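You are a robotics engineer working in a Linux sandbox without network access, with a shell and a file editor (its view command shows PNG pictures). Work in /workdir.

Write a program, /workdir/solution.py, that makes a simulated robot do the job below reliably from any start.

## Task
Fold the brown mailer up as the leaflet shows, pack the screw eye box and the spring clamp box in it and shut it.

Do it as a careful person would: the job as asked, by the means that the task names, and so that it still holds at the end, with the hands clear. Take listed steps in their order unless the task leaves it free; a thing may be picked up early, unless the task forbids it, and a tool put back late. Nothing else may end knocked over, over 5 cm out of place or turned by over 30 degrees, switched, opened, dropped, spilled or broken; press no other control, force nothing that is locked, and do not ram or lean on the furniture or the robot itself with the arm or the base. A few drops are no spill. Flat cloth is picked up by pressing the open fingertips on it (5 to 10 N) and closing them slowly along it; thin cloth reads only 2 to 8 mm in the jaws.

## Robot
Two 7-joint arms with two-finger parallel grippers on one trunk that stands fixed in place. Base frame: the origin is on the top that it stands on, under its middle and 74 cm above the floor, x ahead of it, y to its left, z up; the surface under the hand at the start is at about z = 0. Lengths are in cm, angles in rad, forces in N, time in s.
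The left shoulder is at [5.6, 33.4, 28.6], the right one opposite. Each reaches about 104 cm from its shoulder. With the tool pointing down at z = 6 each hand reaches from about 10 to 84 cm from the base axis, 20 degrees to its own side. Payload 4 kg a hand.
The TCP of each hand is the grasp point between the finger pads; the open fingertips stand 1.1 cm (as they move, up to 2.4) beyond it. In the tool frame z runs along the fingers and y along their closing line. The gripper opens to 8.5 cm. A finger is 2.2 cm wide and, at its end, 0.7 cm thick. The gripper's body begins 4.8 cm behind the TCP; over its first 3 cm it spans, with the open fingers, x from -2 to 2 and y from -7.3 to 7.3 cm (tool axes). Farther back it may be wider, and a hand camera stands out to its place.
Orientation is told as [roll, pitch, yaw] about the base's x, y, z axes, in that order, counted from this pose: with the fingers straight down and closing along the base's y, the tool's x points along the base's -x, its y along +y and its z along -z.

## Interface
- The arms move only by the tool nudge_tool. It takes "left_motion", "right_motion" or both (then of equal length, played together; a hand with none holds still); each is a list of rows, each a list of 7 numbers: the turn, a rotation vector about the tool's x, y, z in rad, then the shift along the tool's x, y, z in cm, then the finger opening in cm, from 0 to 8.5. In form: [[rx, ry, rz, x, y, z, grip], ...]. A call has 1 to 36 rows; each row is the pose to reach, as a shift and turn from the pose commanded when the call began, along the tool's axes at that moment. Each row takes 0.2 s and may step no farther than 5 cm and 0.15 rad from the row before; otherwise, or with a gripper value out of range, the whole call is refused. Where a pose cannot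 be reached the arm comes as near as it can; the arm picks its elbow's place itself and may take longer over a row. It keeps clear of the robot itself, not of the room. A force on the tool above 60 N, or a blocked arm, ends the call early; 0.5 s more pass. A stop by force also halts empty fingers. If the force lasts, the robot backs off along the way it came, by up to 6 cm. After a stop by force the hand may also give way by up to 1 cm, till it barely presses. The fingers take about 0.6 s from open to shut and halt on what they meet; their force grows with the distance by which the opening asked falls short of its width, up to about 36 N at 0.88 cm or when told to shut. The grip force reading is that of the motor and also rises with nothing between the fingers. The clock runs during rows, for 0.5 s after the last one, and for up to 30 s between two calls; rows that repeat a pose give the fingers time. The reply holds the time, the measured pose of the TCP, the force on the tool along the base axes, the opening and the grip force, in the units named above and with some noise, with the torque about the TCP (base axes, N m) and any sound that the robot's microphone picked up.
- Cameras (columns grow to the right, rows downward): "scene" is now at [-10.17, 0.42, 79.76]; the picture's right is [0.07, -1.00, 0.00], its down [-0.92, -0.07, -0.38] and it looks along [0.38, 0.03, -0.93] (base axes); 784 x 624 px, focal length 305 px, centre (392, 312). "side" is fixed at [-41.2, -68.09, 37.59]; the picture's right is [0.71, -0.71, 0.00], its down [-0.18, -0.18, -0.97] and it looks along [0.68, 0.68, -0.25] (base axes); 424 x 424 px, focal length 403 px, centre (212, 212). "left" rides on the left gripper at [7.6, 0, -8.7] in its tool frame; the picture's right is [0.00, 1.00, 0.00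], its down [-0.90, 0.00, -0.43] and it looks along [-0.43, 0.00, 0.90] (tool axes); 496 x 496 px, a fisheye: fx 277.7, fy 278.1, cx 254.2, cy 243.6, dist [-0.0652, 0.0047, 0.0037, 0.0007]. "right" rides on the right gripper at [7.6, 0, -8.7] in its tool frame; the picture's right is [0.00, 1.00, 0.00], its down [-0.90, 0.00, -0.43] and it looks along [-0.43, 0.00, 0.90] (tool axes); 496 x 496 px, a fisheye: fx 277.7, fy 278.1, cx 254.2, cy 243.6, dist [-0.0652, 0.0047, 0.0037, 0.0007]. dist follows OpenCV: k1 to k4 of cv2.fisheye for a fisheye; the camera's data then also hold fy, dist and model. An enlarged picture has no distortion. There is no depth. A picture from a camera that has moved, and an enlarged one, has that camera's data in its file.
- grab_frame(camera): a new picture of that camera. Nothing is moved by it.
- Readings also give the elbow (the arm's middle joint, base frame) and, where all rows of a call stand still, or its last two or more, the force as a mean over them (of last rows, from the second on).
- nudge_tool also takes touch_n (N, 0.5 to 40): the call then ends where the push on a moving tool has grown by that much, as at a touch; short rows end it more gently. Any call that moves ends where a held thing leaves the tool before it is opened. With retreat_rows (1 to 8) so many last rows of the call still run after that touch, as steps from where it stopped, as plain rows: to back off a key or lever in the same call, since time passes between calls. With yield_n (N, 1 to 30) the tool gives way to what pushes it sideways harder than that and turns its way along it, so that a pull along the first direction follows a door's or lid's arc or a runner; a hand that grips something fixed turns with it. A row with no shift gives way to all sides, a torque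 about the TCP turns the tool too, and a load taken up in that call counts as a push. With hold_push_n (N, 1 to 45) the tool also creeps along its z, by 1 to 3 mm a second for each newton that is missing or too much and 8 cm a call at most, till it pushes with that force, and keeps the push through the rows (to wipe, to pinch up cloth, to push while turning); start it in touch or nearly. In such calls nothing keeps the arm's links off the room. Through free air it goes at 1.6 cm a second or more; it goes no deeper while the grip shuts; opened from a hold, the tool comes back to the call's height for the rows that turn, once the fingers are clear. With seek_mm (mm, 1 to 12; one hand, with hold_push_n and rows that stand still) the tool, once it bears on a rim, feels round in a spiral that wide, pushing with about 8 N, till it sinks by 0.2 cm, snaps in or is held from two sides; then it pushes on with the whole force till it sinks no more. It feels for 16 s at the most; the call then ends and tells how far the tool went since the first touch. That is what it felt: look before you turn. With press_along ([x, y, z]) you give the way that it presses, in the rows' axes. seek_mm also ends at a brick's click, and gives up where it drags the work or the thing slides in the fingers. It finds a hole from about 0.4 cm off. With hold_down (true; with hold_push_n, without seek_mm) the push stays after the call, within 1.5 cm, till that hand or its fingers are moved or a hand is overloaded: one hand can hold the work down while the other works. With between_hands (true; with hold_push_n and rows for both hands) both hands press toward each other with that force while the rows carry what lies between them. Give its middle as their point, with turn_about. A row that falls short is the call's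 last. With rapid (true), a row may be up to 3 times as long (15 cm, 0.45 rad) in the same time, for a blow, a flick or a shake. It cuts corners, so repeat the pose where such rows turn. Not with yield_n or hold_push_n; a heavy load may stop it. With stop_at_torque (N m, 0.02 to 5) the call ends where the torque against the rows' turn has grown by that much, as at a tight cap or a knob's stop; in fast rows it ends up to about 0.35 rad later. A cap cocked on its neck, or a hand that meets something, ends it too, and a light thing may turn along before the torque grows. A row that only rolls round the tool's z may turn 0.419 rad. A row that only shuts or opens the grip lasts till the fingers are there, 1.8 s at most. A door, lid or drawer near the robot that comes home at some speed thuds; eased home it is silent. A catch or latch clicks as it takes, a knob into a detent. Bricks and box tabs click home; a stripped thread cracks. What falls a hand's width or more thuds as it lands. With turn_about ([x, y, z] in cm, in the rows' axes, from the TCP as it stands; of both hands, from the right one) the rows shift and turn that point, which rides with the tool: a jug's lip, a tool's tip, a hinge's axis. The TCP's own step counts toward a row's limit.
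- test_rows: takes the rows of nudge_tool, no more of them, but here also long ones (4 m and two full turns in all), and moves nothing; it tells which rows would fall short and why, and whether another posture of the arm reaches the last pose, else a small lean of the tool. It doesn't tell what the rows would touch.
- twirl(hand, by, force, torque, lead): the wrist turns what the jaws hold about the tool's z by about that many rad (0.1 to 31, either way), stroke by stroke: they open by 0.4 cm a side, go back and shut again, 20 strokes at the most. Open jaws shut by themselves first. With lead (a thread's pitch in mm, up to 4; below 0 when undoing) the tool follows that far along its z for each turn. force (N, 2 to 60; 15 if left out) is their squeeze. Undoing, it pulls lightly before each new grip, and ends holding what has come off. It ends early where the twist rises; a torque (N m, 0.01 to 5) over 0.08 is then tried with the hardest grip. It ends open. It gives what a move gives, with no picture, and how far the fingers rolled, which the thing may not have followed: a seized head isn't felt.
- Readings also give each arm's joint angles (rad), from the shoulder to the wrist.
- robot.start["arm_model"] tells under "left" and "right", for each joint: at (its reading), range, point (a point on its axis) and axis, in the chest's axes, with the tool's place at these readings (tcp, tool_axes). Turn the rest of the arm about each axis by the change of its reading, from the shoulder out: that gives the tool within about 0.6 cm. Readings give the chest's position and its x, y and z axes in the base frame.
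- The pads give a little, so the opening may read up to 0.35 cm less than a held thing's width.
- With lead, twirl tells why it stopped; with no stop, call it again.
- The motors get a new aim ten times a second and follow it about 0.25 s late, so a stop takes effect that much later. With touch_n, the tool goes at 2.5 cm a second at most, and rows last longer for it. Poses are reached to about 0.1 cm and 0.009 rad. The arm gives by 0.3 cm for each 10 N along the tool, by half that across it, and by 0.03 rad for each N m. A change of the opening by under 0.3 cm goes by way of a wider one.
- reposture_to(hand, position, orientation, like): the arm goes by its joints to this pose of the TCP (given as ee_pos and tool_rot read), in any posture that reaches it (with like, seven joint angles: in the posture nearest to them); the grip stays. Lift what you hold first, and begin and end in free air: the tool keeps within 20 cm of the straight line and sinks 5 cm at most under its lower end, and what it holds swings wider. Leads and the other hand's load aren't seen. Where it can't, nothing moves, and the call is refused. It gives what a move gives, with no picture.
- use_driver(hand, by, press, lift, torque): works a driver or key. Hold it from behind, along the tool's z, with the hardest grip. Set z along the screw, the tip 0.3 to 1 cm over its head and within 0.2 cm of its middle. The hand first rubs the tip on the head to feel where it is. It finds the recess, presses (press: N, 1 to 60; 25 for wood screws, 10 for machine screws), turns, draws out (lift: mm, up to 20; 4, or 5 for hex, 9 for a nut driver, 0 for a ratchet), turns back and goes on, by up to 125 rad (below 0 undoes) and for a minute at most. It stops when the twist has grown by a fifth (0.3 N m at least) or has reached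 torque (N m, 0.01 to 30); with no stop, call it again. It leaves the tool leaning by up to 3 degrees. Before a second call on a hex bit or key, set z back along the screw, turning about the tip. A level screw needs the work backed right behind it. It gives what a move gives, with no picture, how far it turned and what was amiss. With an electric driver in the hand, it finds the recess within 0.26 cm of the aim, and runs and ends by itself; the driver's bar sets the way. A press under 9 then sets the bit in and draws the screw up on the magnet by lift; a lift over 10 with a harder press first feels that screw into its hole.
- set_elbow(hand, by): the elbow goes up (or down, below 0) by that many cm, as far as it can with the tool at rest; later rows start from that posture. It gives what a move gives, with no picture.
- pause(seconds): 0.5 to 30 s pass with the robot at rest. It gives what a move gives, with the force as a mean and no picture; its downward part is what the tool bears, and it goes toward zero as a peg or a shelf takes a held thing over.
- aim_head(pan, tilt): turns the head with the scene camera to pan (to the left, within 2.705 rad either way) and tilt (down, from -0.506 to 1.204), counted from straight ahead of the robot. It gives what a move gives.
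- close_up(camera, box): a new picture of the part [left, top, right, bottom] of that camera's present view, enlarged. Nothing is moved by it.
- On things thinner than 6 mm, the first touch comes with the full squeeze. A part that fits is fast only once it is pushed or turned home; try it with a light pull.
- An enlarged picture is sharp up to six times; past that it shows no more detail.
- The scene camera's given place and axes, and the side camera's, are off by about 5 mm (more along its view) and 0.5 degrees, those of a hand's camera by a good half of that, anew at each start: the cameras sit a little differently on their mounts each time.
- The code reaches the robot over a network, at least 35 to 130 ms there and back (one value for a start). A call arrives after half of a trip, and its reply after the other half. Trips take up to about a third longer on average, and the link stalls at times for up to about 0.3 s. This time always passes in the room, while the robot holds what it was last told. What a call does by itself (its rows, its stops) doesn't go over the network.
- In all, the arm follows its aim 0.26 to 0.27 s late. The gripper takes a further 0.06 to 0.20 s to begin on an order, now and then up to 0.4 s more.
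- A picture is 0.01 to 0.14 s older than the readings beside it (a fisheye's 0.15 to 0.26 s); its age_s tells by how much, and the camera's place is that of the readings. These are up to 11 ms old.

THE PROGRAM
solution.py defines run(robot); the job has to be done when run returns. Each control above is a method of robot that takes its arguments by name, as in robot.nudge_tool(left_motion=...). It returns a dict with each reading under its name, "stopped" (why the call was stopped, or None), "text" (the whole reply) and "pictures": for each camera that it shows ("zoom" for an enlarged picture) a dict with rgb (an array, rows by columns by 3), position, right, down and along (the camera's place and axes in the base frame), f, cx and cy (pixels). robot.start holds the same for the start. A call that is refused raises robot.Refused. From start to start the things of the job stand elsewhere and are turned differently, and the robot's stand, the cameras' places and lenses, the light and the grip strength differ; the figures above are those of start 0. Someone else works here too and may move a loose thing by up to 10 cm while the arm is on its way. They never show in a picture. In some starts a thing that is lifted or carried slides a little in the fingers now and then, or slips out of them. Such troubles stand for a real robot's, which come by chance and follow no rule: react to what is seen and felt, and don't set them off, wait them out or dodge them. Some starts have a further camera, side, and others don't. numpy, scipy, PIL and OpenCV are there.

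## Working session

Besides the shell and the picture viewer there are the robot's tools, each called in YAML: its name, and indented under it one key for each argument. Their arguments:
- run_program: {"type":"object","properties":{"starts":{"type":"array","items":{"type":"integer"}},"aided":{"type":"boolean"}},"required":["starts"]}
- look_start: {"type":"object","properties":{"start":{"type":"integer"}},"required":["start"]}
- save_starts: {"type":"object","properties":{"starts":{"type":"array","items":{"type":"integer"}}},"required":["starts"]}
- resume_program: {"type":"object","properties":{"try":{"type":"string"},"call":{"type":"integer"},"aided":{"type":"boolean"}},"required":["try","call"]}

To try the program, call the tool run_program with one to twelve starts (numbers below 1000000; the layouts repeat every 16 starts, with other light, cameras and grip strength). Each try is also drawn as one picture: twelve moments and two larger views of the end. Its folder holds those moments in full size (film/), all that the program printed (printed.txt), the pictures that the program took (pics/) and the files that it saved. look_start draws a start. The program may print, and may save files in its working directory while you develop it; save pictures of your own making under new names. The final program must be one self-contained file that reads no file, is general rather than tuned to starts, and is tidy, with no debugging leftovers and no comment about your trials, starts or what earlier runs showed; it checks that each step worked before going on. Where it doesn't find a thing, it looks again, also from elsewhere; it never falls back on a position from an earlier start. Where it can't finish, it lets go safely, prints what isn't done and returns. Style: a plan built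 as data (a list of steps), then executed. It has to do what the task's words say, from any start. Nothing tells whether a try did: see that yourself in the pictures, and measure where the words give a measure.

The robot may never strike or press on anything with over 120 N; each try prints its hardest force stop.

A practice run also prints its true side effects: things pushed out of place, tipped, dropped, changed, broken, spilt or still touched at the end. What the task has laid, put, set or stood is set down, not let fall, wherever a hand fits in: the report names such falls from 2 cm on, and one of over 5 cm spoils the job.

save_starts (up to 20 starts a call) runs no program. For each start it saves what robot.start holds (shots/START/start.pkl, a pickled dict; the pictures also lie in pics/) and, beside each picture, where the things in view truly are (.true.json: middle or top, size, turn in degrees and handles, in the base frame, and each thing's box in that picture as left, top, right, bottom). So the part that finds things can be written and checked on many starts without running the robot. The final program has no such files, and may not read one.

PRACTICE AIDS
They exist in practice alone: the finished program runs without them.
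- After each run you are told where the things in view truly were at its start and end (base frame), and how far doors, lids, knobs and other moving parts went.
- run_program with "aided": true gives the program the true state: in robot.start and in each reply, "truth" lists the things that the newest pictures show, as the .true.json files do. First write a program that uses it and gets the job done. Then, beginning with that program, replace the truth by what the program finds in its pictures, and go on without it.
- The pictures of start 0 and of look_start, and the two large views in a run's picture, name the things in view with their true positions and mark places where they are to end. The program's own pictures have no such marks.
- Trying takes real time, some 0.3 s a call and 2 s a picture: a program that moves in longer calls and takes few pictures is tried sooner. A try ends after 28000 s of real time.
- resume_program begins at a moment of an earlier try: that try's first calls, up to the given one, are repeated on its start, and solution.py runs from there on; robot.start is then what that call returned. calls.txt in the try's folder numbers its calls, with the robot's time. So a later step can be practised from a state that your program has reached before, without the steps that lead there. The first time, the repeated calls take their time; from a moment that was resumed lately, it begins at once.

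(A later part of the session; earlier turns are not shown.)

```bash
cd /workdir && cat src/e_planner.py src/f_motion.py
```

```text
# ---------------------------------------------------------------- planning

MAILER = "mailer"


def penalty(slack):
    """The cost of a margin, counted in cells of carrying."""
    return np.where(slack <= -2, np.inf, 40 * np.exp(-np.clip(slack, -2, 20)))


def key_stances(steps):
    """The stances of both hands wherever one of them has moved on noticeably."""
    now = {}
    for _, paths, _ in steps:
        for i in range(max(map(len, paths.values()), default=0)):
            moved = {hand: s for hand, path in paths.items() for s in path[i:i + 1] if hand not in now
                     or norm(s.tip - now[hand].tip) + 20 * abs(s.axes - now[hand].axes).max() > 4}
            if moved:
                now.update(moved)
                yield list(moved), dict(now)


def box_discs(pose):
    return to_world(pose, [(-2.3, 0, 0), (2.3, 0, 0)])


class Planner:
    """Chooses where the mailer lies for each stage, which hand does what, and how it gets there.

    A state is a cell of a grid of poses and a grasp: none, or the work hand and side of a held mailer.
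    """
    GRASPS = [None] + list(itertools.product(HANDS, (1, -1)))
    CELL = vec(2, 2, 10)
    TAKE, LEAVE, START_CARRY, START_DRAG, DRAG, CLEAR_AWAY = 14, 4, 3, 25, 4, 30
    BOX_RADIUS = 4.2

    def __init__(self, room, poses, tasks):
        self.room, self.poses, self.tasks = room, dict(poses), tasks
        self.loose = [task.choices[0]["name"] for task in tasks if task.stage is pack]
        self.low = np.minimum(vec(4, -52, -180), poses[MAILER] // self.CELL * self.CELL) + poses[MAILER] % self.CELL
        high = np.maximum(vec(52, 52, 180), poses[MAILER] + [1, 1, 0])
        axes = [np.arange(*span) for span in zip(self.low, high, self.CELL)]
        self.size = tuple(map(len, axes))
        self.grid = pose_grid(*axes)
        self.solved, self.holding = {}, {}

    def cell(self, poses):
        return np.ravel_multi_index(np.rint((poses - self.low) / self.CELL).astype(int).T, self.size, mode="wrap")

    def arm_cost(self, steps, poses, cost):
        """Adds the cost of the arms' margins in these steps, at each of the poses."""
        slack = np.full((3, len(poses)), 20.0)
        alive = np.flatnonzero(cost < np.inf)
        for moved, stances in key_stances(steps):
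            if not len(alive):
                break
            postures = {hand: Posture(hand, placed(s, poses[alive])) for hand, s in stances.items()}
            margins = {HANDS.index(hand): postures[hand].room_slack(self.room) for hand in moved}
            if len(postures) == 2:
                a, b = postures.values()
                margins[2] = ball_gap(a.limbs, a.limb_radii, b.limbs, b.limb_radii) + 1
            for row, margin in margins.items():
                slack[row, alive] = np.minimum(slack[row, alive], margin)
            alive = alive[slack[:, alive].min(0) > -2]
        return cost + penalty(slack).sum(0)

    def card_cost(self, points, supports, cost):
        """Adds the cost of the card's margins: to the room, to the table's edge and to the loose boxes."""
        cost = cost + penalty(self.room.inset(to_world(self.grid, supports)).min(1))
        alive = np.flatnonzero(cost < np.inf)
        world = to_world(self.grid[alive], points)
        low = world[:, points[:, 2] < 2.5]
        cost[alive] += penalty(self.room.gap(world, card=True).min(1)) - np.minimum(self.room.inset(low).min(1), 0)
        for name in self.loose:
            gap = np.min([norm(low - disc).min(1) for disc in box_discs(self.poses[name])], 0)
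            cost[alive] += (gap < self.BOX_RADIUS + 0.5) * self.CLEAR_AWAY / 3
        return cost

    def hold_costs(self, high):
        """For each grasp, the arm's cost of holding the wall and of taking or leaving it."""
        if high not in self.holding:
            on_table = np.where(self.room.inset(self.grid * [1, 1, 0]) > 3, 0, np.inf)
            self.holding[high] = [np.array([self.arm_cost(cast(steps, *grasp), self.grid, on_table)
                                            for grasp in self.GRASPS[1:]])
                                  for steps in (take_wall(high)[-1:], take_wall(high))]
        return self.holding[high]

    def best_grip(self, name, hand, leans):
        """The cheapest grip on a loose box where it lies, and its cost."""
        grips = [box_grip(name, lean, end) for lean in leans for end in (0, 180)]
        costs = [self.arm_cost(cast(pick_box(name, grip, 9), hand), self.poses[name][None], vec(lean / 10))[0]
                 for grip, lean in zip(grips, np.repeat(leans, 2))]
        return min(costs), grips[np.argmin(costs)]

    def fetch_cost(self, hand, name, lean, **_):
        direct = self.best_grip(name, hand, [lean])[0] + penalty(norm(self.grid[:, :2] - self.poses[name][:2]) - 20)
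        return direct, self.best_grip(name, hand, range(0, 50, 8))[0] + self.CLEAR_AWAY

    def solve(self, tasks, folds):
        """The cost to finish from every state, the ways to go on, and the costs of moving between states."""
        key = tuple(task.name for task in tasks)
        if not tasks:
            return np.zeros((len(self.GRASPS), len(self.grid))), None, None, None
        if key in self.solved:
            return self.solved[key]
        floor = panel_corners("floor", {})
        lying = self.card_cost(card_points(folds), floor, np.zeros(len(self.grid)))
        value, ways = np.full((len(self.GRASPS), len(self.grid)), np.inf), []
        for task in (task for task in tasks if task.rank == tasks[0].rank):
            for choice, hand in itertools.product(task.choices, HANDS):
                stage = task.stage(folds, **choice)
                steps = cast(stage.steps, hand, choice["side"])
                holding = cast(take_wall(self.is_filled(tasks))[-1:], hand, choice["side"]) * stage.held_before
                cost = self.arm_cost(holding + steps, self.grid, np.where(lying < np.inf, 0, np.inf))
                pressed = [path[0].tip for action, paths, _ in steps if action == "press" for path in paths.values()]
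                cost = self.card_cost(stage.sweep, [*floor, *pressed], cost)
                if task.stage is pack:
                    cost += np.minimum(*self.fetch_cost(hand, **choice))
                grasp = self.GRASPS.index((hand, choice["side"]))
                before, after = grasp * stage.held_before, grasp * stage.held_after
                cost += self.solve([other for other in tasks if other is not task], stage.folds)[0][after]
                value[before] = np.minimum(value[before], cost)
                ways.append((cost, before, after, task, choice, hand, stage._replace(steps=steps)))
        hold, regrip = self.hold_costs(self.is_filled(tasks))
        regrip = regrip + (0 if folds else np.inf)
        toll = lying / 4 + np.vstack([np.full(len(self.grid), np.inf if folds else self.DRAG), 1 + hold / 4])
        self.solved[key] = self.spread(value, toll, regrip), ways, toll, regrip
        return self.solved[key]

    @staticmethod
    def is_filled(tasks):
        return sum(task.stage is pack for task in tasks) < len(BOXES)

    def spread(self, value, toll, regrip):
        cross = ndimage.generate_binary_structure(3, 1)[None]
        while True:
            beside = ndimage.minimum_filter(np.pad(value.reshape(-1, *self.size), [(0, 0)] * 3 + [(1, 1)], "wrap"),
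                                            footprint=cross, mode="nearest")[..., 1:-1]
            better = np.minimum(value, beside.reshape(value.shape) + toll)
            better[0] = np.minimum(better[0], (better[1:] + regrip).min(0) + self.TAKE)
            better[1:] = np.minimum(better[1:], better[0] + regrip + self.LEAVE)
            if (better == value).all():
                return value
            value = better

    def straighten(self, path, toll):
        """Drops the corners of a path of poses where the straight line is no tighter."""
        line = np.linspace(path[0], path[-1], len(path))
        if len(path) < 4 or toll[self.cell(line)].sum() < 1.15 * toll[self.cell(np.array(path))].sum():
            return [path[-1]]
        corner = 1 + np.argmax(norm((path - line) / self.CELL)[1:-1])
        return self.straighten(path[:corner + 1], toll) + self.straighten(path[corner:], toll)

    def plan(self, folds):
        """The steps that finish the job."""
        tasks, pose, held = self.tasks, self.poses[MAILER], 0
        steps, path, swept, clearing = [], [pose], [], []
        if self.solve(tasks, folds)[0][held, self.cell(pose)] == np.inf:
            raise Trouble("the arms cannot work on the mailer where it lies")
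        while tasks:
            value, ways, toll, regrip = self.solve(tasks, folds)
            cell, high = self.cell(pose), self.is_filled(tasks)
            saved = 1e-6 if len(path) > 1 else self.START_CARRY if folds else self.START_DRAG
            moves = [(way[0][cell] - saved, "work", way) for way in ways if way[1] == held]
            moves += [(value[held, self.cell(pose + shift)] + toll[held, cell], "shift", shift)
                      for shift in (*np.diag(self.CELL), *np.diag(-self.CELL))]
            moves += [(value[0, cell] + regrip[held - 1, cell] + self.LEAVE, "regrip", 0)] if held else [
                (value[i + 1, cell] + cost + self.TAKE, "regrip", i + 1) for i, cost in enumerate(regrip[:, cell])]
            _, kind, detail = min(moves, key=lambda move: move[0])
            swept.append(to_world(pose, card_points(folds)))
            if kind == "shift":
                pose = pose + detail
                path.append(pose)
                continue
            if len(path) > 1:
                steps += self.transport(path, toll[held], self.GRASPS[held], high)
                path = [pose]
            if kind == "regrip":
                new = cast(leave_wall(high) if held else take_wall(high), *self.GRASPS[held or detail])
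                steps += new if held else self.make_way(new, pose) + new
                held = detail
            else:
                _, _, held, task, choice, hand, stage = detail
                new = stage.steps
                if task.stage is pack:
                    clearing += self.clear_away(hand, choice, cell, np.vstack(swept))
                    name = choice["name"]
                    pick = cast(pick_box(name, self.best_grip(name, hand, [choice["lean"]])[1], 4), hand)
                    steps += self.make_way(new, pose, self.world_stances(pick, self.poses[name])) + pick
                steps += new + [step("finish", task=task, folds=stage.folds)]
                swept.append(to_world(pose, stage.sweep))
                tasks, folds = [other for other in tasks if other is not task], stage.folds
            swept += [Posture(hand, s).balls()[0] for hand, s in self.world_stances(new, pose)]
        return clearing + steps

    @staticmethod
    def world_stances(steps, pose):
        return [(hand, placed(stances[hand], pose)) for moved, stances in key_stances(steps) for hand in moved]

    def make_way(self, steps, pose, more=()):
        """Parks the hand that these steps leave idle."""
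        busy = [*more, *self.world_stances(steps, pose)]
        return [step("park", hand=OTHER[busy[0][0]], clear_of=[s for _, s in busy])]

    def transport(self, path, toll, grasp, high):
        corners = self.straighten(path, toll)
        if grasp is None:
            return [step("drag", goal=corner) for corner in corners]
        grips = [placed(mirrored(wall_grip(high), grasp[1]), pose) for pose in path]
        return [step("park", hand=grasp[0], clear_of=grips), step("carry", corners=[path[0], *corners])]

    def clear_away(self, hand, choice, cell, swept):
        """Steps that first set a box aside, if it lies in the mailer's way or cannot be packed from where it is."""
        name, swept = choice["name"], cKDTree(swept[swept[:, 2] < 4] * [1, 1, 0])
        direct, indirect = self.fetch_cost(hand, **choice)
        if direct[cell] <= indirect and swept.query(box_discs(self.poses[name]))[0].min() > self.BOX_RADIUS:
            return []
        grip, width = self.best_grip(name, hand, range(0, 50, 8))[1], BOXES[name][1]
        pick, spots = cast(pick_box(name, grip, 4), hand), self.grid * [1, 1, 0]
        cost = penalty(self.room.inset(spots) - 5) + penalty(self.room.gap(spots) - 6)
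        cost += penalty(swept.query(spots)[0] - 6) + penalty(norm(spots - spots[cell]) - 20)
        cost += norm(spots[:, :2] - self.poses[name][:2]) / 6 + abs(wrap(self.grid[:, 2] - self.poses[name][2])) / 60
        for other in set(self.loose) - {name}:
            cost += penalty(norm(spots[:, :2] - self.poses[other][:2]) - 13)
        cost = self.arm_cost(pick, self.grid, cost)
        cost = np.min([self.arm_cost(cast(pick_box(name, box_grip(name, choice["lean"], end), 9), hand), self.grid, cost)
                       for end in (0, 180)], 0)
        if cost.min() == np.inf:
            raise Trouble(f"there is no free place for the {name}")
        spot = self.grid[cost.argmin()]
        down = placed(grip, spot)
        put = cast([step("reach", work=above(down, 4), frame=None),
                    step("move", work=shifted(down, 0.1 * UP), frame=None, pace=1.5),
                    step("leave", at=spot),
                    step("move", work=[opened(down, width + 2)] * 3 + [above(opened(down, width + 2), 6)], frame=None)],
                   hand)
        way = self.make_way(put, vec(0, 0, 0), self.world_stances(pick, self.poses[name]))
        self.poses[name] = spot
        return way + pick + put


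# ---------------------------------------------------------------- moving

def tcp(s):
    return s.tip - s.axes[:, 2] * finger_reach(s.grip)


def turn_between(a, b):
    return Rotation.from_matrix(a.axes.T @ b.axes).as_rotvec(degrees=True)


def blend(a, b, t):
    return Stance(a.tip + (b.tip - a.tip) * t, a.axes @ turn(turn_between(a, b) * t), a.grip + (b.grip - a.grip) * t)


def to_polar(hand, s, twist_near):
    """A stance as the wrist's bearing and distance from the shoulder, the tip's height, the twist and the lean."""
    along = s.axes[:, 2]
    lean = unit(np.cross(along, UP)) * np.degrees(np.arccos(np.clip(-along[2], -1, 1)))
    wrist = (s.tip - along * WRIST_TO_TCP - SHOULDER[hand])[:2]
    twist = heading((turn(-lean) @ s.axes)[:, 0]) - heading(wrist)
    return vec(heading(wrist), norm(wrist), s.tip[2], twist_near + wrap(twist - twist_near), *lean[:2])


def from_polar(hand, polar, grip):
    bearing, distance, height, twist, lean_x, lean_y = polar.T
    axes = turn(np.stack([lean_x, lean_y, 0 * height], -1)) @ rz(bearing + twist) @ tool(0)
    tip = SHOULDER[hand] + (distance * rz(bearing)[..., 0].T).T + axes[..., 2] * WRIST_TO_TCP
    tip[..., 2] = height
    return Stance(tip, axes, grip)


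class Arms:
    """Moves the hands through stances given in the robot's frame."""

    def __init__(self, robot):
        self.robot, self.reply, self.heard = robot, robot.start, ""
        self.aim = {hand: self.measured(hand, np.clip(self.width(hand), 0, 8.5)) for hand in HANDS}

    def width(self, hand):
        return self.reply[hand + "_grip_width"]

    def force(self, hand):
        return vec(*self.reply[hand + "_ft_force"])

    def measured(self, hand, grip):
        axes = Rotation.from_euler("xyz", self.reply[hand + "_tool_rot"]).as_matrix() @ tool(180)
        return stance(self.reply[hand + "_ee_pos"] + axes[:, 2] * finger_reach(grip), axes, grip)

    def balls(self, hand):
        return Posture(hand, self.aim[hand], vec(*self.reply[hand + "_elbow"])).balls()

    def polar(self, hand):
        last_joint = np.degrees(self.reply[hand + "_joint angles"][6])
        return to_polar(hand, self.aim[hand], last_joint if hand == "right" else -last_joint)

    def settle(self, hand):
        """In free air, takes most of what the hand is off by as a steady error that later moves make up for."""
        now = self.measured(hand, self.aim[hand].grip)
        self.aim[hand] = shifted(now, np.clip(0.4 * (self.aim[hand].tip - now.tip), -0.12, 0.12))

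    def wait(self, seconds):
        self.reply = self.robot.pause(seconds=seconds)

    def play(self, paths, pace=4.0, swing=8.0):
        """Goes through the stances, both hands in step, by at most so many cm and degrees a row."""
        rows, last = [], self.aim
        for i in range(max(map(len, paths.values()))):
            goal = {hand: path[min(i, len(path) - 1)] for hand, path in paths.items()}
            count = int(max(max(norm(tcp(s) - tcp(last[hand])) / pace, norm(turn_between(last[hand], s)) / swing,
                                abs(s.grip - last[hand].grip) / 2.6) for hand, s in goal.items())) + 1
            rows += [{hand: blend(last[hand], s, k / count) for hand, s in goal.items()} for k in range(1, count + 1)]
            last = goal
        while rows:
            rows = rows[self.send(rows[:36], rapid=pace > 5 or swing > 8.5):]

    def send(self, rows, rapid):
        """Gives the number of rows that were played."""
        motions = {hand + "_motion": [
            [*np.radians(turn_between(aim, row[hand])).tolist(), *((tcp(row[hand]) - tcp(aim)) @ aim.axes).tolist(),
             float(np.clip(row[hand].grip, 0, 8.5))] for row in rows] for hand, aim in self.aim.items() if hand in rows[0]}
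        self.reply = self.robot.nudge_tool(**motions, rapid=rapid)
        text = self.reply["text"]
        self.heard += "".join(re.findall("heard: .*", text))
        self.aim.update(rows[-1])
        if not self.reply["stopped"] and "out of reach" not in text:
            return len(rows)
        stop = re.search(r"stopped in row (\d+)", text)
        played = min(int(stop[1]), len(rows)) if stop else len(rows)
        row = rows[played - 1]
        self.aim.update({hand: self.measured(hand, s.grip) for hand, s in row.items()})
        if "left the tool" in text:
            self.play({hand: [s] for hand, s in row.items()})
        elif self.reply["stopped"] or any(norm(self.aim[hand].tip - s.tip) > 1.5 for hand, s in row.items()):
            raise Trouble(f"an arm stopped short ({self.reply['stopped'] or 'out of reach'})")
        return played

    def press(self, goals, force, way):
        """Leans on from these stances till each hand pushes with this force."""
        stiffness = 12 + 18 * abs(way[2])
        depths = dict.fromkeys(goals, force / stiffness)
        for _ in range(8):
            self.play({hand: [shifted(s, way * depths[hand])] * 3 for hand, s in goals.items()}, pace=0.7)
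            lack = {hand: force + self.force(hand) @ way for hand in goals}
            if max(map(abs, lack.values())) < 1.1 + 0.13 * force:
                return
            for hand in goals:
                depths[hand] += np.clip(lack[hand] / stiffness + 0.1 * (lack[hand] > force - 1), -0.5, 0.5)
        raise Trouble("a hand found nothing to press on")

    def route(self, hand, goal, room, card, load=0.0):
        """The best of many ways through free air: its least margin beyond that of its ends, and its corners."""
        start, end = self.polar(hand), to_polar(hand, goal, Posture(hand, goal).last_joint)
        routes = []
        for height, distance in itertools.product((5, 14, 25, 33), (None, 27, 44)):
            corners = np.array([start, start, (start + end) / 2, end, end])
            corners[1:4, 2] = np.maximum(corners[1:4, 2], height)
            corners[2, 1] = distance or corners[2, 1]
            routes.append(corners)
        routes, random = np.array(routes), np.random.default_rng(0)
        for spread in (1, 1, 1, 0.6, 0.6, 0.3, 0.3):
            samples = np.linspace(routes[:, :-1], routes[:, 1:], 10, axis=2)
            posture = Posture(hand, from_polar(hand, samples.reshape(-1, 6), max(goal.grip, self.aim[hand].grip)))
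            middles, radii = posture.balls()
            in_room = posture.room_slack(room)
            slack = np.min([in_room, ball_gap(middles, radii, *self.balls(OTHER[hand])) + 1.5,
                            (card.query(middles, distance_upper_bound=14)[0] - radii).min(-1),
                            card.query(posture.stance.tip)[0] - load], 0).reshape(len(routes), -1)
            strides = norm(np.diff(middles.reshape(*slack.shape, -1, 3), axis=1)).max(-1)
            best = ((1 + 8 * np.exp(1.5 - slack[:, 1:] / 1.2)) * strides).sum(1).argmin()
            corners = routes[best]
            if slack[best].min() > min(4, *slack[best, [0, -1]]) - 0.3:
                break
            routes = np.array([corners] * 60)
            routes[1:, 1:4, :4] += random.normal(0, spread * vec(12, 5, 6, 25), (59, 3, 4)) * (random.random((59, 3, 1)) < 0.6)
            routes[:, 1:4, 2] = np.maximum(routes[:, 1:4, 2], 5)
            routes[:, 1:4, 3] = np.clip(routes[:, 1:4, 3], *sorted((start[3], end[3])))
        return slack[best].min() - min(slack[best, 0], in_room[-1], 0), corners

    def follow(self, hand, corners, grip, gently):
        pace, swing = (4.5, 8) if gently else (7, 17)
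        path = []
        for i, (a, b) in enumerate(zip(corners, corners[1:])):
            first, last = from_polar(hand, a, 0), from_polar(hand, b, 0)
            size = max(norm(last.tip - first.tip) / pace, np.hypot((b - a)[[0, 3]].sum(), norm((b - a)[4:])) / swing)
            path += [from_polar(hand, polar, grip if i else self.aim[hand].grip)
                     for polar in np.linspace(a, b, int(1.1 * size + 1.99))[1:]]
        self.play({hand: path + [from_polar(hand, corners[-1], grip)]}, pace, swing)
        self.settle(hand)
```

```bash
cd /workdir && cat src/g_job.py dev.py
```

```text
# ---------------------------------------------------------------- carrying out

# What a hand holds, the grip in that thing's frame, and the pose at which the hand has it.
Hold = namedtuple("Hold", "name grip pose")


class Worker:
    """Keeps track of the things and carries out steps; each action of a step is a method."""
    SETBACKS = 10

    def __init__(self, robot):
        self.robot, self.arms, self.gauge = robot, Arms(robot), Gauge()
        self.tasks, self.folds, self.poses = list(JOB), {}, {None: np.zeros(3)}
        self.room = None
        self.holds = {}
        self.bearing = {}

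    def work(self):
        self.survey()
        for setbacks_left in reversed(range(self.SETBACKS)):
            try:
                for action, paths, options in Planner(self.room, self.poses, self.tasks).plan(self.folds):
                    getattr(self, action)(paths, **options)
                return
            except Trouble as trouble:
                if not setbacks_left:
                    raise
                print(f"Going over it again, as {trouble}.")
                self.stand_clear()
                self.locate_all(self.pictures())

    # -- looking

    def pictures(self, cameras=CAMERAS):
        return [Picture(camera, self.robot.grab_frame(camera=camera)["pictures"][camera]) for camera in cameras]

    def survey(self):
        pictures = [Picture(camera, self.robot.start["pictures"][camera]) for camera in CAMERAS]
        self.room = Room(pictures[:1], [ball for hand in HANDS for ball in zip(*self.arms.balls(hand))])
        self.poses[MAILER] = self.locate(MAILER, pictures)
        self.room.map_out([to_world(self.poses[MAILER], outline) for outline in self.shape(MAILER).outlines])
        for name in BOXES:
            self.poses[name] = self.locate(name, pictures)

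    def locate_all(self, pictures):
        for name in [MAILER] + [task.choices[0]["name"] for task in self.tasks if task.stage is pack]:
            self.poses[name] = self.locate(name, pictures)

    def shape(self, name):
        if name != MAILER:
            return box_shape(name)
        return mailer_shape({**self.folds, "front": 90} if self.holder(MAILER) else self.folds)

    def holder(self, name):
        return next((hand for hand, hold in self.holds.items() if hold.name == name), None)

    def sight(self, name, pictures):
        """The pose of a thing in these pictures: where it was, or near that, or anywhere."""
        shape, last, learn = self.shape(name), self.poses.get(name), name == MAILER
        pose = None
        if last is not None:
            pose = self.gauge.fit(pictures, shape, last, learn)
            if pose is None:
                pose = self.gauge.fit(pictures, shape, self.gauge.search(pictures, shape, last, 11, 60), learn)
        return self.gauge.find(pictures, shape, self.room, 900 if learn else 40, learn) if pose is None else pose

    def locate(self, name, pictures):
        for views in itertools.chain([pictures], self.other_views()):
            pose = self.sight(name, views)
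            if pose is not None:
                return pose
        raise Trouble(f"the {name} is nowhere to be seen")

    def other_views(self):
        yield self.pictures()
        for bearing, hand in itertools.product((0, 50, -50, 90, -90), HANDS):
            view = from_polar(hand, vec(bearing, 36, 25, 0, 0, 0), 8.5)
            if hand not in self.holds and self.room.field is not None and Posture(hand, view).room_slack(self.room) > 2:
                if self.travel(hand, view):
                    yield self.pictures()
        for pan in (0.8, -0.8, 0.0):
            self.robot.aim_head(pan=pan, tilt=1.15)
            yield self.pictures()

    def look(self, _, frame=MAILER):
        before = self.poses[frame]
        self.poses[frame] = self.locate(frame, self.pictures())
        change = self.poses[frame] - before
        if norm(change[:2]) > 2.5 or abs(wrap(change[2])) > 10:
            raise Trouble(f"the {frame} has moved")

    # -- moving through free air

    def in_world(self, paths, frame):
        """A hand that holds the mailer keeps to the pose at which it took hold."""
        return {hand: [placed(s, self.holds[hand].pose if hand == self.holder(frame) else self.poses[frame]) for s in path]
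                for hand, path in paths.items()}

    def travel(self, hand, goal):
        card = cKDTree(to_world(self.poses[MAILER], self.shape(MAILER).cloud))
        loaded = hand in self.holds
        margin, corners = self.arms.route(hand, goal, self.room, card, 3 * loaded)
        if margin > -1.5:
            self.arms.follow(hand, corners, goal.grip, loaded)
        return margin > -1.5

    def reach(self, paths, frame=MAILER):
        goals = {hand: path[0] for hand, path in self.in_world(paths, frame).items()}
        late = [hand for hand, goal in goals.items() if not self.travel(hand, goal)]
        if len(late) == len(goals) and OTHER[late[0]] not in self.holds:
            self.park(None, OTHER[late[0]], [goals[late[0]]])
        if not all(self.travel(hand, goals[hand]) for hand in late):
            raise Trouble("an arm's way is blocked")
        self.check_holds()

    def park(self, _, hand, clear_of):
        """Takes a hand up and out of the way of the other one's next stances."""
        now = self.arms.polar(hand)
        spots = np.array([(bearing, distance, 25, np.clip(now[3], -twist, twist), 0, 0) for twist in (140, 0)
                          for bearing in (now[0], *range(-100, 101, 10)) for distance in (now[1], 22, 28, 36, 46)])
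        parked = Posture(hand, from_polar(hand, spots, 4))
        gap = np.min([ball_gap(*parked.balls(), *Posture(OTHER[hand], s).balls())
                      for s in (*clear_of, self.arms.aim[OTHER[hand]])], 0)
        cost = penalty(parked.room_slack(self.room) / 1.5) + penalty(gap / 3) + abs(spots - now)[:, :4] @ [0.05, 0.1, 0, 0.02]
        for spot in spots[np.argsort(cost)[:12:3]]:
            if self.travel(hand, from_polar(hand, spot, self.arms.aim[hand].grip)):
                return
        raise Trouble("an arm's way is blocked")

    # -- handling

    def move(self, paths, frame=MAILER, pace=4.0, bearing=False):
        """With bearing, the hands keep leaning as they did in the last press."""
        self.arms.play({hand: [shifted(s, self.bearing[hand]) if bearing else s for s in path]
                        for hand, path in self.in_world(paths, frame).items()}, pace)

    def press(self, paths, force, way=-UP, bearing=False):
        goals = {hand: path[0] for hand, path in self.in_world(paths, MAILER).items()}
        self.arms.press({hand: shifted(s, self.bearing[hand]) if bearing else s for hand, s in goals.items()},
                        force, rz(self.poses[MAILER][2]) @ way)
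        self.bearing = {hand: self.arms.aim[hand].tip - s.tip for hand, s in goals.items()}

    def find_edge(self, paths, force, way):
        """Presses sideways on an edge of the mailer, and takes the mailer to be where that is felt."""
        self.press(paths, force, way, bearing=True)
        way = rz(self.poses[MAILER][2]) @ way
        for hand, (expected,) in self.in_world(paths, MAILER).items():
            beyond = way * dot(self.arms.measured(hand, expected.grip).tip - expected.tip, way)
            self.poses[MAILER], self.bearing[hand] = self.poses[MAILER] + beyond, self.bearing[hand] - beyond

    def wait(self, _, seconds):
        self.arms.wait(seconds)

    def feel(self, paths, what):
        width = BOXES[what][1] if what in BOXES else CARD
        if not all(max(0.12, width - 0.5) < self.arms.width(hand) < width + 0.4 for hand in paths):
            raise Trouble(f"the {what} is not between the fingers")

    def listen(self, _, sound):
        if sound not in self.arms.heard:
            raise Trouble(f"there was no {sound}")

    def check_holds(self):
        for hand, hold in list(self.holds.items()):
            del self.holds[hand]
            self.feel([hand], hold.name)
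            self.holds[hand] = hold

    def take(self, paths, frame=MAILER):
        self.holds = {hand: Hold(frame, path[0], self.poses[frame]) for hand, path in paths.items()}
        self.check_holds()

    def leave(self, _, at=None):
        for hold in self.holds.values():
            if at is not None:
                self.poses[hold.name] = at
        self.holds = {}

    def finish(self, _, task, folds):
        self.tasks.remove(task)
        self.folds, self.arms.heard = folds, ""

    def carry(self, _, corners):
        hand = self.holder(MAILER)
        hold, path = self.holds[hand], []
        grip = Stance(to_local(self.poses[MAILER], self.arms.aim[hand].tip), hold.grip.axes, 0)
        pose = self.poses[MAILER] * [1, 1, 0] + [0, 0, corners[0][2] + wrap(hold.pose[2] - corners[0][2])]
        for corner in corners[1:]:
            path += [placed(above(grip, hold.grip.tip[2] + 0.2), between)
                     for between in np.linspace(pose, corner, 2 + int(abs(corner[2] - pose[2]) / 7.5))[1:]]
            pose = corner
        self.arms.play({hand: path + [above(path[-1], hold.grip.tip[2])]}, pace=3)
        self.poses[MAILER] = pose
        self.holds[hand] = hold._replace(pose=pose + (path[-1].tip - placed(hold.grip, pose).tip) * [1, 1, 0])
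        self.check_holds()

    def drag(self, _, goal):
        """Slides the flat blank under the fingertips of both hands; it follows them by about half."""
        for _ in range(14):
            pose = self.poses[MAILER]
            lack = vec(*(goal - pose)[:2], wrap(goal[2] - pose[2]))
            size = max(norm(lack[:2]) / 6, abs(lack[2]) / 20)
            if size < 0.17:
                return
            stroke = pose + np.linspace(0, 2, 7)[:, None] * lack / max(size, 1)
            touches = self.drag_touches(stroke)
            self.reach({hand: [above(s, 4)] for hand, s in touches.items()})
            self.press({hand: [s] for hand, s in touches.items()}, 6)
            self.arms.play({hand: [shifted(placed(s, p), self.bearing[hand]) for p in stroke]
                            + [placed(above(s, 4), stroke[-1])] for hand, s in touches.items()}, pace=2)
            self.poses[MAILER] = stroke[3]
            self.poses[MAILER] = self.locate(MAILER, self.pictures())
        raise Trouble("the blank does not slide")

    def drag_touches(self, stroke):
        """Two stances far apart that stay on the card, and within reach, all through the stroke."""
        def on_card(u, v, _):
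            return (abs(u) < 17.6 and abs(v) < 2.6) or (abs(u) < 9.6 and -7.6 < v < 18.1) or (abs(u) < 5 and 0 < v < 23)

        spots = [spot for spot in pose_grid(np.arange(-17.5, 18, 3.5), np.arange(-6, 23, 4), [CARD]) if on_card(*spot)
                 and on_card(*to_local(stroke[3], to_world(stroke[-1], spot[None])[0]))]
        options = [stance(spot, tool(camera), 4) for spot in spots for camera in range(0, 360, 60)]
        costs, balls = [], []
        for hand in HANDS:
            postures = [Posture(hand, placed(s, stroke[::3])) for s in options]
            costs.append(penalty(vec(*(p.room_slack(self.room).min() - 9 * (np.ptp(p.last_joint) > 180) for p in postures)))
                         + abs(vec(*(p.last_joint[0] for p in postures)) - self.arms.polar(hand)[3]) / 100)
            balls.append([p.balls() for p in postures])
        tips = np.array([s.tip for s in options])
        total = costs[0][:, None] + costs[1] + penalty(norm(tips[:, None] - tips) / 4 - 3)
        for left, right in zip(*np.unravel_index(np.argsort(total, None)[:2000], total.shape)):
            if total[left, right] < 200 and ball_gap(*balls[0][left], *balls[1][right]).min() > 1.5:
                return {"left": options[left], "right": options[right]}
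        raise Trouble("the blank is out of reach of one hand")

    def stand_clear(self):
        """Sets down or lets go of what the hands hold and takes them up."""
        for hand in HANDS:
            now = self.arms.measured(hand, np.clip(self.arms.width(hand), 0, 8.5))
            hold = self.holds.get(hand)
            if hold:
                now = opened(placed(hold.grip, hold.pose), now.grip)
                if hold.name in BOXES:
                    self.travel(hand, above(opened(now, hold.grip.grip), 4))
                self.arms.play({hand: [opened(now, hold.grip.grip)]}, pace=1.5)
                del self.holds[hand]
            free = opened(now, min(now.grip + 2, 8.5) if now.grip > 0.12 else 0)
            if free.tip[2] < 22:
                self.arms.play({hand: [free] * 3 + [shifted(free, 2 * UP, draw=5)]}, pace=2)
        for hand in HANDS:
            self.park(None, hand, [])


def run(robot):
    worker = Worker(robot)
    for part in (worker.work, worker.stand_clear):
        try:
            part()
        except (Trouble, robot.Refused) as trouble:
            print(f"Stopped, as {trouble}.")
    print("Not done: " + "; ".join(task.name for task in worker.tasks) if worker.tasks else "The mailer is packed and shut.")


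# ======== dev layer
import pickle, traceback, time
np.set_printoptions(precision=2, suppress=True, linewidth=200)
def LOG(*a):
    with open("log.txt", "a") as f: print(*a, file=f)
class Spy:
    def __init__(s, robot):
        s.r, s.start, s.Refused, s.n, s.T, s.clock = robot, robot.start, robot.Refused, 0, {}, 0
        s.note(robot.start)
    def note(s, rep):
        s.clock = rep.get("clock", s.clock)
        for t in rep.get("truth") or (): s.T[t["name"].replace("brown mailer ", "")] = t
    def __getattr__(s, name):
        def call(**kw):
            rep = getattr(s.r, name)(**kw); s.n += 1; s.note(rep)
            if name == "nudge_tool":
                for l in rep["text"].split("\n"):
                    if not l.startswith(("clock", "left_", "right_", "chest", "head pan", "left joints", "right joints", "stops so far", "touch")): LOG("   !", s.n, l[:200])
                with open("q.txt", "a") as f:
                    for h in HANDS: print(int(h == "left"), *rep[h + "_ee_pos"], *rep[h + "_tool_rot"], *rep[h + "_joint angles"], *rep[h + "_elbow"], s.n, file=f)
            return rep
        return call
    def pose(s, name):
        t = s.T.get("brown mailer" if name == MAILER else name)
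        return vec(*t["centre"][:2], t.get("yaw", 0)) if t else np.full(3, np.nan)
    def angles(s):
        return " ".join("".join(w[0] for w in k.split()).upper() + f"={t['now']:.0f}" for k, t in sorted(s.T.items()) if abs(t.get("now", 0) - s.__dict__.setdefault("A", {}).get(k, 0)) > 2.5 and not s.A.update({k: t["now"]}))
def spy_on(action):
    plain = getattr(Worker, action)
    def wrapped(w, paths, *a, **kw):
        r = w.robot
        try: return plain(w, paths, *a, **kw)
        except Trouble as e:
            if not hasattr(e, "told"):
                e.told = 1; LOG("TROUBLE", r.n, w.tasks[0].name if w.tasks else "", action, e); w.troubles = getattr(w, "troubles", 0) + 1
                if w.troubles > MAX_TROUBLES: raise KeyboardInterrupt
            raise
        finally:
            f = kw.get("frame") or MAILER; true = r.pose(f); P = true if true[0] == true[0] else w.poses[f]; o = []
            for h in paths or ():
                m = w.arms.measured(h, w.arms.aim[h].grip)
                o.append(f"{h[0].upper()}{to_local(P, m.tip).round(1)} F{(w.arms.force(h) @ rz(P[2])).round().astype(int)} g{w.arms.width(h):.1f}")
            d = w.poses[f] - true; d = np.r_[((d * [1, 1, 0]) @ rz(P[2]))[:2], wrap(d[2]) if f == MAILER else wrap(2 * d[2]) / 2].round(1)
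            LOG(f"#{r.n} t{r.clock:.0f} {action}", kw["task"].name if action == "finish" else "", *o, f"err{d}" if action in ("look", "drag", "carry") or abs(d * [1, 1, .25]).max() > 0.45 else "", r.angles(), getattr(w.gauge, "quality", "") if action == "look" else "")
            if action in ("finish", "take", "drag"):
                pickle.dump(dict(tasks=[t.name for t in w.tasks], folds=w.folds, poses=w.poses, errors=w.gauge.errors, spread=w.gauge.spread,
                                 holds={h: (x.name, tuple(x.grip), x.pose) for h, x in w.holds.items()}, room=(w.room.sides, w.room.walls, w.room.stand)), open(f"state{r.n}.pkl", "wb"))
            if action == "finish" and kw["task"].rank >= LAST_RANK and (not w.tasks or w.tasks[0].rank > LAST_RANK) and LAST_RANK < 9: raise KeyboardInterrupt
    setattr(Worker, action, wrapped)
for _a in "look find_edge reach park move press wait feel listen take leave finish carry drag".split(): spy_on(_a)
_run = run
def run(robot):
    r = Spy(robot)
    try: _run(r)
    except KeyboardInterrupt: pass
    except Exception: LOG(traceback.format_exc()); print("CRASH")
    r.A = {}; LOG("END", r.n, r.clock, round(time.process_time()), r.angles())
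```

```bash
cd /workdir && cat src/b_vision.py
```

```text
def box_faces(length, width, height):
    ring = np.array(rectangle(-length / 2, length / 2, -width / 2, width / 2))
    low, high = np.c_[ring, np.zeros(4)], np.c_[ring, np.full(4, height)]
    return [high] + [np.array([low[i - 1], low[i], high[i], high[i - 1]]) for i in range(4)]


class Shape:
    """Flat faces of one colour. Only the firm ones are known well enough to measure by."""

    def __init__(self, colour, firm, loose=()):
        self.colour = colour
        self.outlines = [along_outline(face, 1.5)[0] for face in (*firm, *loose)]
        self.cloud = np.vstack(self.outlines)
        parts = []
        for face in firm:
            points, directions = along_outline(face, 0.7, 0.5)
            inward = face.mean(0) - points
            parts.append((points, directions, unit(inward - directions * dot(inward, directions)[:, None])))
        self.edge, self.tangent, self.inward = (np.vstack(part) for part in zip(*parts))


def mailer_shape(folds):
    """Creases that are flat, held or locked at a right angle are firm; the others rest anywhere."""
    def firm(name):
        return name is None or (folds.get(name, 0) in (0, 90) and firm(PANELS[name].parent))

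    faces = {True: [], False: []}
    for name in PANELS:
        faces[firm(name)] += [panel_corners(name, folds, z) for z in (0, CARD)]
    return Shape("card", faces[True], faces[False])


def box_shape(name):
    return Shape(name, box_faces(*BOXES[name]))


# ---------------------------------------------------------------- seeing

CAMERAS = ("scene", "left", "right")


class Picture:
    def __init__(self, camera, data):
        self.camera, self.data = camera, data
        self.position = np.array(data["position"], float)
        self.axes = np.array([data["right"], data["down"], data["along"]], float)
        rgb = cv2.GaussianBlur(np.asarray(data["rgb"], np.float32), (0, 0), 1.0) + 6
        self.light = rgb.mean(2)
        self.tint = np.log(rgb[..., [0, 2]] / rgb[..., [1]])
        green = (self.tint.sum(2) < -0.2) & (self.tint[..., 0] < -0.05) & (self.light > 50)
        table_tint = np.median(self.tint[green], 0) if green.sum() > 500 else (-0.2, -0.11)
        red, blue = np.moveaxis(self.tint - table_tint, 2, 0)
        self.masks = {
            "table": (abs(red + blue) < 0.12) & (abs(red - blue) < 0.27) & (red < 0.16) & (self.light > 30),
            "card": (red - blue > 0.3) & (red > 0.2) & (red < 0.7) & (red + blue < 0.36) & (self.light > 30),
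            "screw eye box": (blue > 0.38) & (blue - red > 0.42) & (self.light > 25),
            "spring clamp box": (red > 0.62) & (red + blue > 0.62) & (self.light > 25),
        }

    def project(self, points, error=np.zeros(6)):
        """Pixels of points, for a camera that sits off by this shift and turn along its own axes."""
        data = self.data
        seen = ((points - self.position) @ self.axes.T - error[:3]) @ turn(error[3:])
        flat = seen[..., :2] / np.maximum(seen[..., 2:], 1e-3)
        if data.get("model") == "fisheye":
            angle = np.arctan(norm(flat))
            flat = unit(flat) * (angle * np.polyval([*data["dist"][::-1], 1], angle ** 2))[..., None]
        return np.clip(flat * [data["f"], data.get("fy", data["f"])] + [data["cx"], data["cy"]], -9000, 9000)

    def on_plane(self, pixel, z):
        data = self.data
        flat = (pixel - vec(data["cx"], data["cy"])) / data["f"]
        if data.get("model") == "fisheye":
            angles = np.linspace(0, 1.5, 100)
            radii = angles * np.polyval([*data["dist"][::-1], 1], angles ** 2)
            flat = unit(flat) * np.tan(np.interp(norm(flat), radii, angles))
        ray = vec(*flat, 1) @ self.axes
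        return self.position + ray * (z - self.position[2]) / min(ray[2], -1e-3)

    def scale(self, points):
        return self.data["f"] / norm(points - self.position)


def sample(image, pixels, order=0):
    return ndimage.map_coordinates(image.astype(np.float32), [pixels[..., 1], pixels[..., 0]], order=order)


def pose_grid(xs, ys, yaws):
    return np.stack(np.meshgrid(xs, ys, yaws, indexing="ij"), -1).reshape(-1, 3).astype(float)


class Gauge:
    """Finds poses in pictures, and learns from them how the cameras sit on their mounts."""

    def __init__(self):
        self.errors = np.zeros((3, 6))
        self.spread = np.diag(np.square([0.5, 0.5, 1, 0.5, 0.5, 0.5] + [0.3, 0.3, 0.5, 0.3, 0.3, 0.3] * 2))

    def error(self, picture):
        return self.errors[CAMERAS.index(picture.camera)]

    def cover(self, pictures, colour, points):
        """For each picture, which of the points show this colour, and which the bare table."""
        pixels = [picture.project(points, self.error(picture)) for picture in pictures]
        return [np.array([sample(picture.masks[kind], px) for picture, px in zip(pictures, pixels)])
                for kind in (colour, "table")]

    def search(self, pictures, shape, around, reach, swing):
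        """The pose near this one at which the shape covers most of its colour and least of the table."""
        step, turn_step = reach / 7, max(swing / 24, 5)
        for _ in range(3):
            points = (shape.edge + (0.2 + step / 2) * shape.inward)[::max(1, len(shape.edge) // 130)]
            shifts = np.arange(-reach, reach + 1e-6, step)
            poses = around + pose_grid(shifts, shifts, np.arange(-swing, swing + 1e-6, turn_step))
            own, table = self.cover(pictures, shape.colour, to_world(poses, points))
            around = poses[(own - 2 * table).mean((0, 2)).argmax()]
            reach, swing, step, turn_step = 2 * step, 2 * turn_step, step / 2.5, turn_step / 2.5
        return around

    def edges(self, picture, error, shape, pose, reach):
        """Outline points that meet the table in the picture: point, outward normal and pixel found."""
        def project(points):
            return picture.project(to_world(pose, points), error)

        pixels = project(shape.edge)
        normal = unit(project(shape.edge + 0.1 * shape.tangent) - pixels)[:, ::-1] * [1, -1]
        normal *= np.sign(dot(normal, pixels - project(shape.edge + 0.1 * shape.inward)))[:, None]
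        scale = picture.scale(to_world(pose, shape.edge))[:, None]
        drawn = np.zeros(np.multiply(picture.light.shape, 3), np.uint8)
        for outline in shape.outlines:
            cv2.fillPoly(drawn, [np.round(project(outline) * 3).astype(np.int32)], 1)
        keep = (pixels > 4).all(1) & (pixels < np.subtract(picture.light.shape[::-1], 5)).all(1)
        for gap in (0.6, 0.3 * scale, 0.6 * scale, scale):
            keep &= sample(drawn, (pixels + normal * gap) * 3) == 0
        pixels, normal, scale = pixels[keep], normal[keep], scale[keep]
        blur = np.maximum(2.5, 0.25 * scale)
        count = int(4 * reach * np.median(scale / blur)) + 5 if keep.any() else 5
        rays = pixels[:, None] + (np.arange(-count, count + 1) * blur / 4)[..., None] * normal[:, None]
        tint = np.stack([sample(picture.tint[..., i], rays, 1) for i in (0, 1)], -1)
        meets = sample(picture.masks[shape.colour], rays)[:, :-8] * sample(picture.masks["table"], rays)[:, 8:]
        change = meets * norm(tint[:, 2:-6] - tint[:, 6:-2])
        weight = change ** 2 * (abs(np.arange(change.shape[1]) - change.argmax(1)[:, None]) <= 3)
        found = weight.sum(1) > 0
        seen = (weight[..., None] * rays[:, 4:-4]).sum(1)[found] / weight.sum(1)[found, None]
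        return shape.edge[keep][found], (normal / scale)[found], seen

    def fit(self, pictures, shape, guess, learn=True):
        """Fits the outline. Gives the pose, or None where the pictures do not bear it out."""
        prior = np.r_[self.errors.ravel(), guess]
        trust = np.diag(np.r_[np.zeros(18), 1, 1, 0.1])
        trust[:18, :18] = np.linalg.inv(self.spread)
        state = prior.copy()
        for reach in (1.6, 1.0, 0.6, 0.5):
            slots = [slice(6 * CAMERAS.index(p.camera), 6 * CAMERAS.index(p.camera) + 6) for p in pictures]
            found = [self.edges(p, state[slot], shape, state[18:], reach) for p, slot in zip(pictures, slots)]

            def misses(x):
                return np.concatenate([dot(p.project(to_world(x[18:], points), x[slot]) - seen, normal)
                                       for p, slot, (points, normal, seen) in zip(pictures, slots, found)])

            slopes = np.array([misses(state + 0.01 * e) - misses(state) for e in np.eye(21)]).T / 0.01
            for _ in range(4):
                miss = misses(state)
                weighted = slopes.T * 25 / (1 + (miss / (0.25 * reach)) ** 2) ** 2
                total = trust + weighted @ slopes
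                state = state - np.linalg.solve(total, trust @ (state - prior) + weighted @ miss)
        inside = to_world(state[18:], shape.edge + 0.5 * shape.inward)
        bare = max(sample(p.masks["table"], p.project(inside, state[slot])).mean() for p, slot in zip(pictures, slots))
        self.quality = (abs(miss) < 0.15).sum(), len(miss), bare
        if (abs(miss) < 0.15).sum() < max(14, 0.55 * len(miss)) or bare > 0.07:
            return None
        if learn:
            self.errors = state[:18].reshape(3, 6)
            self.spread = np.linalg.inv(total)[:18, :18] + np.eye(18) * 0.01 ** 2
        return state[18:]

    def find(self, pictures, shape, room, area, learn=True):
        """Looks for the shape wherever a patch of its colour, of about this area in cm2, lies on the table."""
        patches = []
        for picture in pictures:
            mask = cv2.morphologyEx(picture.masks[shape.colour].astype(np.uint8), cv2.MORPH_CLOSE, np.ones((5, 5)))
            _, _, stats, middles = cv2.connectedComponentsWithStats(mask)
            for size, middle in zip(stats[1:, cv2.CC_STAT_AREA], middles[1:]):
                place = picture.on_plane(middle, 0.5)
                share = size / picture.scale(place) ** 2 / area
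                if 0.1 < share < 4 and room.inset(place) > -2:
                    patches.append((size, *place[:2]))
        for _, x, y in sorted(patches, reverse=True)[:4]:
            guess = self.search(pictures, shape, vec(x, y, 0), 0.55 * area ** 0.5, 180)
            pose = self.fit(pictures, shape, guess, learn)
            if pose is not None:
                return pose
        return None


def to_segment(points, a, b):
    t = np.clip((points - a) @ (b - a) / dot(b - a, b - a), 0, 1)
    return norm(points - a - t[..., None] * (b - a))


# The robot's own fixed parts, as capsules: two arm bases and the camera pole with its foot.
MOUNTS = [(vec(6, y, z0), vec(6, y, z1), r) for y in (33, -33) for z0, z1, r in ((0, 20, 5.2), (26, 29, 8))] + [
    (vec(0, 0, 0), vec(0, 0, 5), 5.6), (vec(-8, 0, 9), vec(4.5, 0, 9), 3.8), (vec(0, 0, 10), vec(-17, 0, 78), 3),
    (vec(-14, -5, 80), vec(-14, 5, 80), 9)]


class Room:
    """The table, the walls by it and the leaflet stand, from the scene camera's pictures."""
    LOW, SIZE = vec(-40, -100, 0), (150, 200, 85)
    STAND_WIDTH, STAND_DEPTH, STAND_HEIGHT, STAND_SLOPE = 42, 20, 27, 64

    def __init__(self, pictures, robot_balls):
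        self.cells = np.moveaxis(np.indices(self.SIZE, np.float32), 0, -1) + self.LOW.astype(np.float32)
        self.ground = ground = self.cells[:, :, 0]
        self.seen, self.green = np.zeros((2, *self.SIZE[:2]), bool)
        light = np.zeros(self.SIZE[:2])
        balls = list(robot_balls) + [(p, r) for a, b, r in MOUNTS[:-1] for p in np.linspace(a, b, 14)]
        for picture in pictures:
            pixels = picture.project(ground)
            green = sample(picture.masks["table"], pixels) > 0
            clear = sample(picture.light, pixels) > 0
            rays = unit(ground - picture.position)
            for middle, radius in balls:
                clear &= norm(np.cross(rays, middle - picture.position)) > radius + 1.5
            light[clear] = sample(picture.light, pixels)[clear]
            self.seen |= clear
            self.green |= ndimage.binary_opening(green, np.ones((3, 3)))
        labels, count = ndimage.label(ndimage.binary_dilation(self.green, iterations=8))
        self.green &= labels == 1 + np.argmax(ndimage.sum(self.green, labels, range(1, count + 1)))
        middle, size, angle = cv2.minAreaRect(ground[self.green, :2].astype(np.float32))
        self.sides = [(n, n @ vec(*middle, 0) + size[i % 2] / 2) for i, n in enumerate(rz(angle + 90 * np.arange(4))[..., 0])]
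        self.walls = []
        for normal, offset in self.sides:
            beyond = ground @ normal - offset
            strip = self.seen & (beyond > 2) & (beyond < 8) & (beyond > -self.inset(ground) - 0.01)
            if strip.sum() > 30 and np.median(light[strip]) > 0.75 * np.median(light[self.green & self.seen]):
                self.walls.append((normal, offset))
        self.stand = self.field = None

    def inset(self, points):
        """How far points lie inside the table's edge."""
        return np.min([offset - points @ normal for normal, offset in self.sides], 0)

    def find_stand(self, blank):
        """The stand is the large thing on the table that is not the blank; its foot is its longest border."""
        other = (self.seen & ~self.green & (self.inset(self.ground) > 1)).astype(np.uint8)
        for outline in blank:
            corners = np.round(outline - self.LOW)[:, 1::-1].astype(np.int32)
            cv2.fillPoly(other, [corners], 0)
            cv2.polylines(other, [corners], True, 0, 2)
        other = ndimage.binary_opening(other, np.ones((3, 3)))
        other &= ndimage.binary_dilation(ndimage.binary_opening(other, np.ones((8, 8))), iterations=3)
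        border = self.ground[other & ndimage.binary_dilation(self.green, iterations=2)]
        if other.sum() < 150 or len(border) < 20:
            return
        best = 0
        for yaw in range(360):
            across, depth = (border @ rz(yaw))[:, :2].T
            front = np.percentile(depth, 3)
            foot = across[depth < front + 1.5]
            if len(foot) * np.ptp(foot) > best:
                best = len(foot) * np.ptp(foot)
                half = max(np.ptp(foot) / 2, self.STAND_WIDTH - np.ptp(foot) / 2)
                self.stand = vec(*(rz(yaw) @ vec((foot.min() + foot.max()) / 2, front - 0.5, 0))[:2], yaw), half

    def map_out(self, blank):
        self.find_stand(blank)
        gaps = [to_segment(self.cells, a, b) - r for a, b, r in MOUNTS]
        gaps += [offset - self.cells @ normal for normal, offset in self.walls]
        if self.stand:
            u, v, z = np.moveaxis(to_local(self.stand[0], self.cells), -1, 0)
            side = abs(u) - self.stand[1]
            profile = np.max([z * cos(self.STAND_SLOPE) - v * sin(self.STAND_SLOPE), -v,
                              z - self.STAND_HEIGHT, v - self.STAND_DEPTH], 0)
            gaps.append(np.where((side > 0) & (profile > 0), np.hypot(side, profile), np.maximum(side, profile)))
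        self.field = np.min(gaps, 0).astype(np.float32)
        self.flat_field = np.min([np.full(self.SIZE[:2], 50)] + [gap[..., 0] for gap in gaps[len(MOUNTS):]], 0)

    def gap(self, points, card=False):
        """The distance to the nearest obstacle. Card that lies flat slides under the robot's mounts."""
        i, j, k = np.moveaxis(np.clip(np.rint(points - self.LOW).astype(int), 0, np.subtract(self.SIZE, 1)), -1, 0)
        return np.where(k < 2, self.flat_field[i, j], self.field[i, j, k]) if card else self.field[i, j, k]
```

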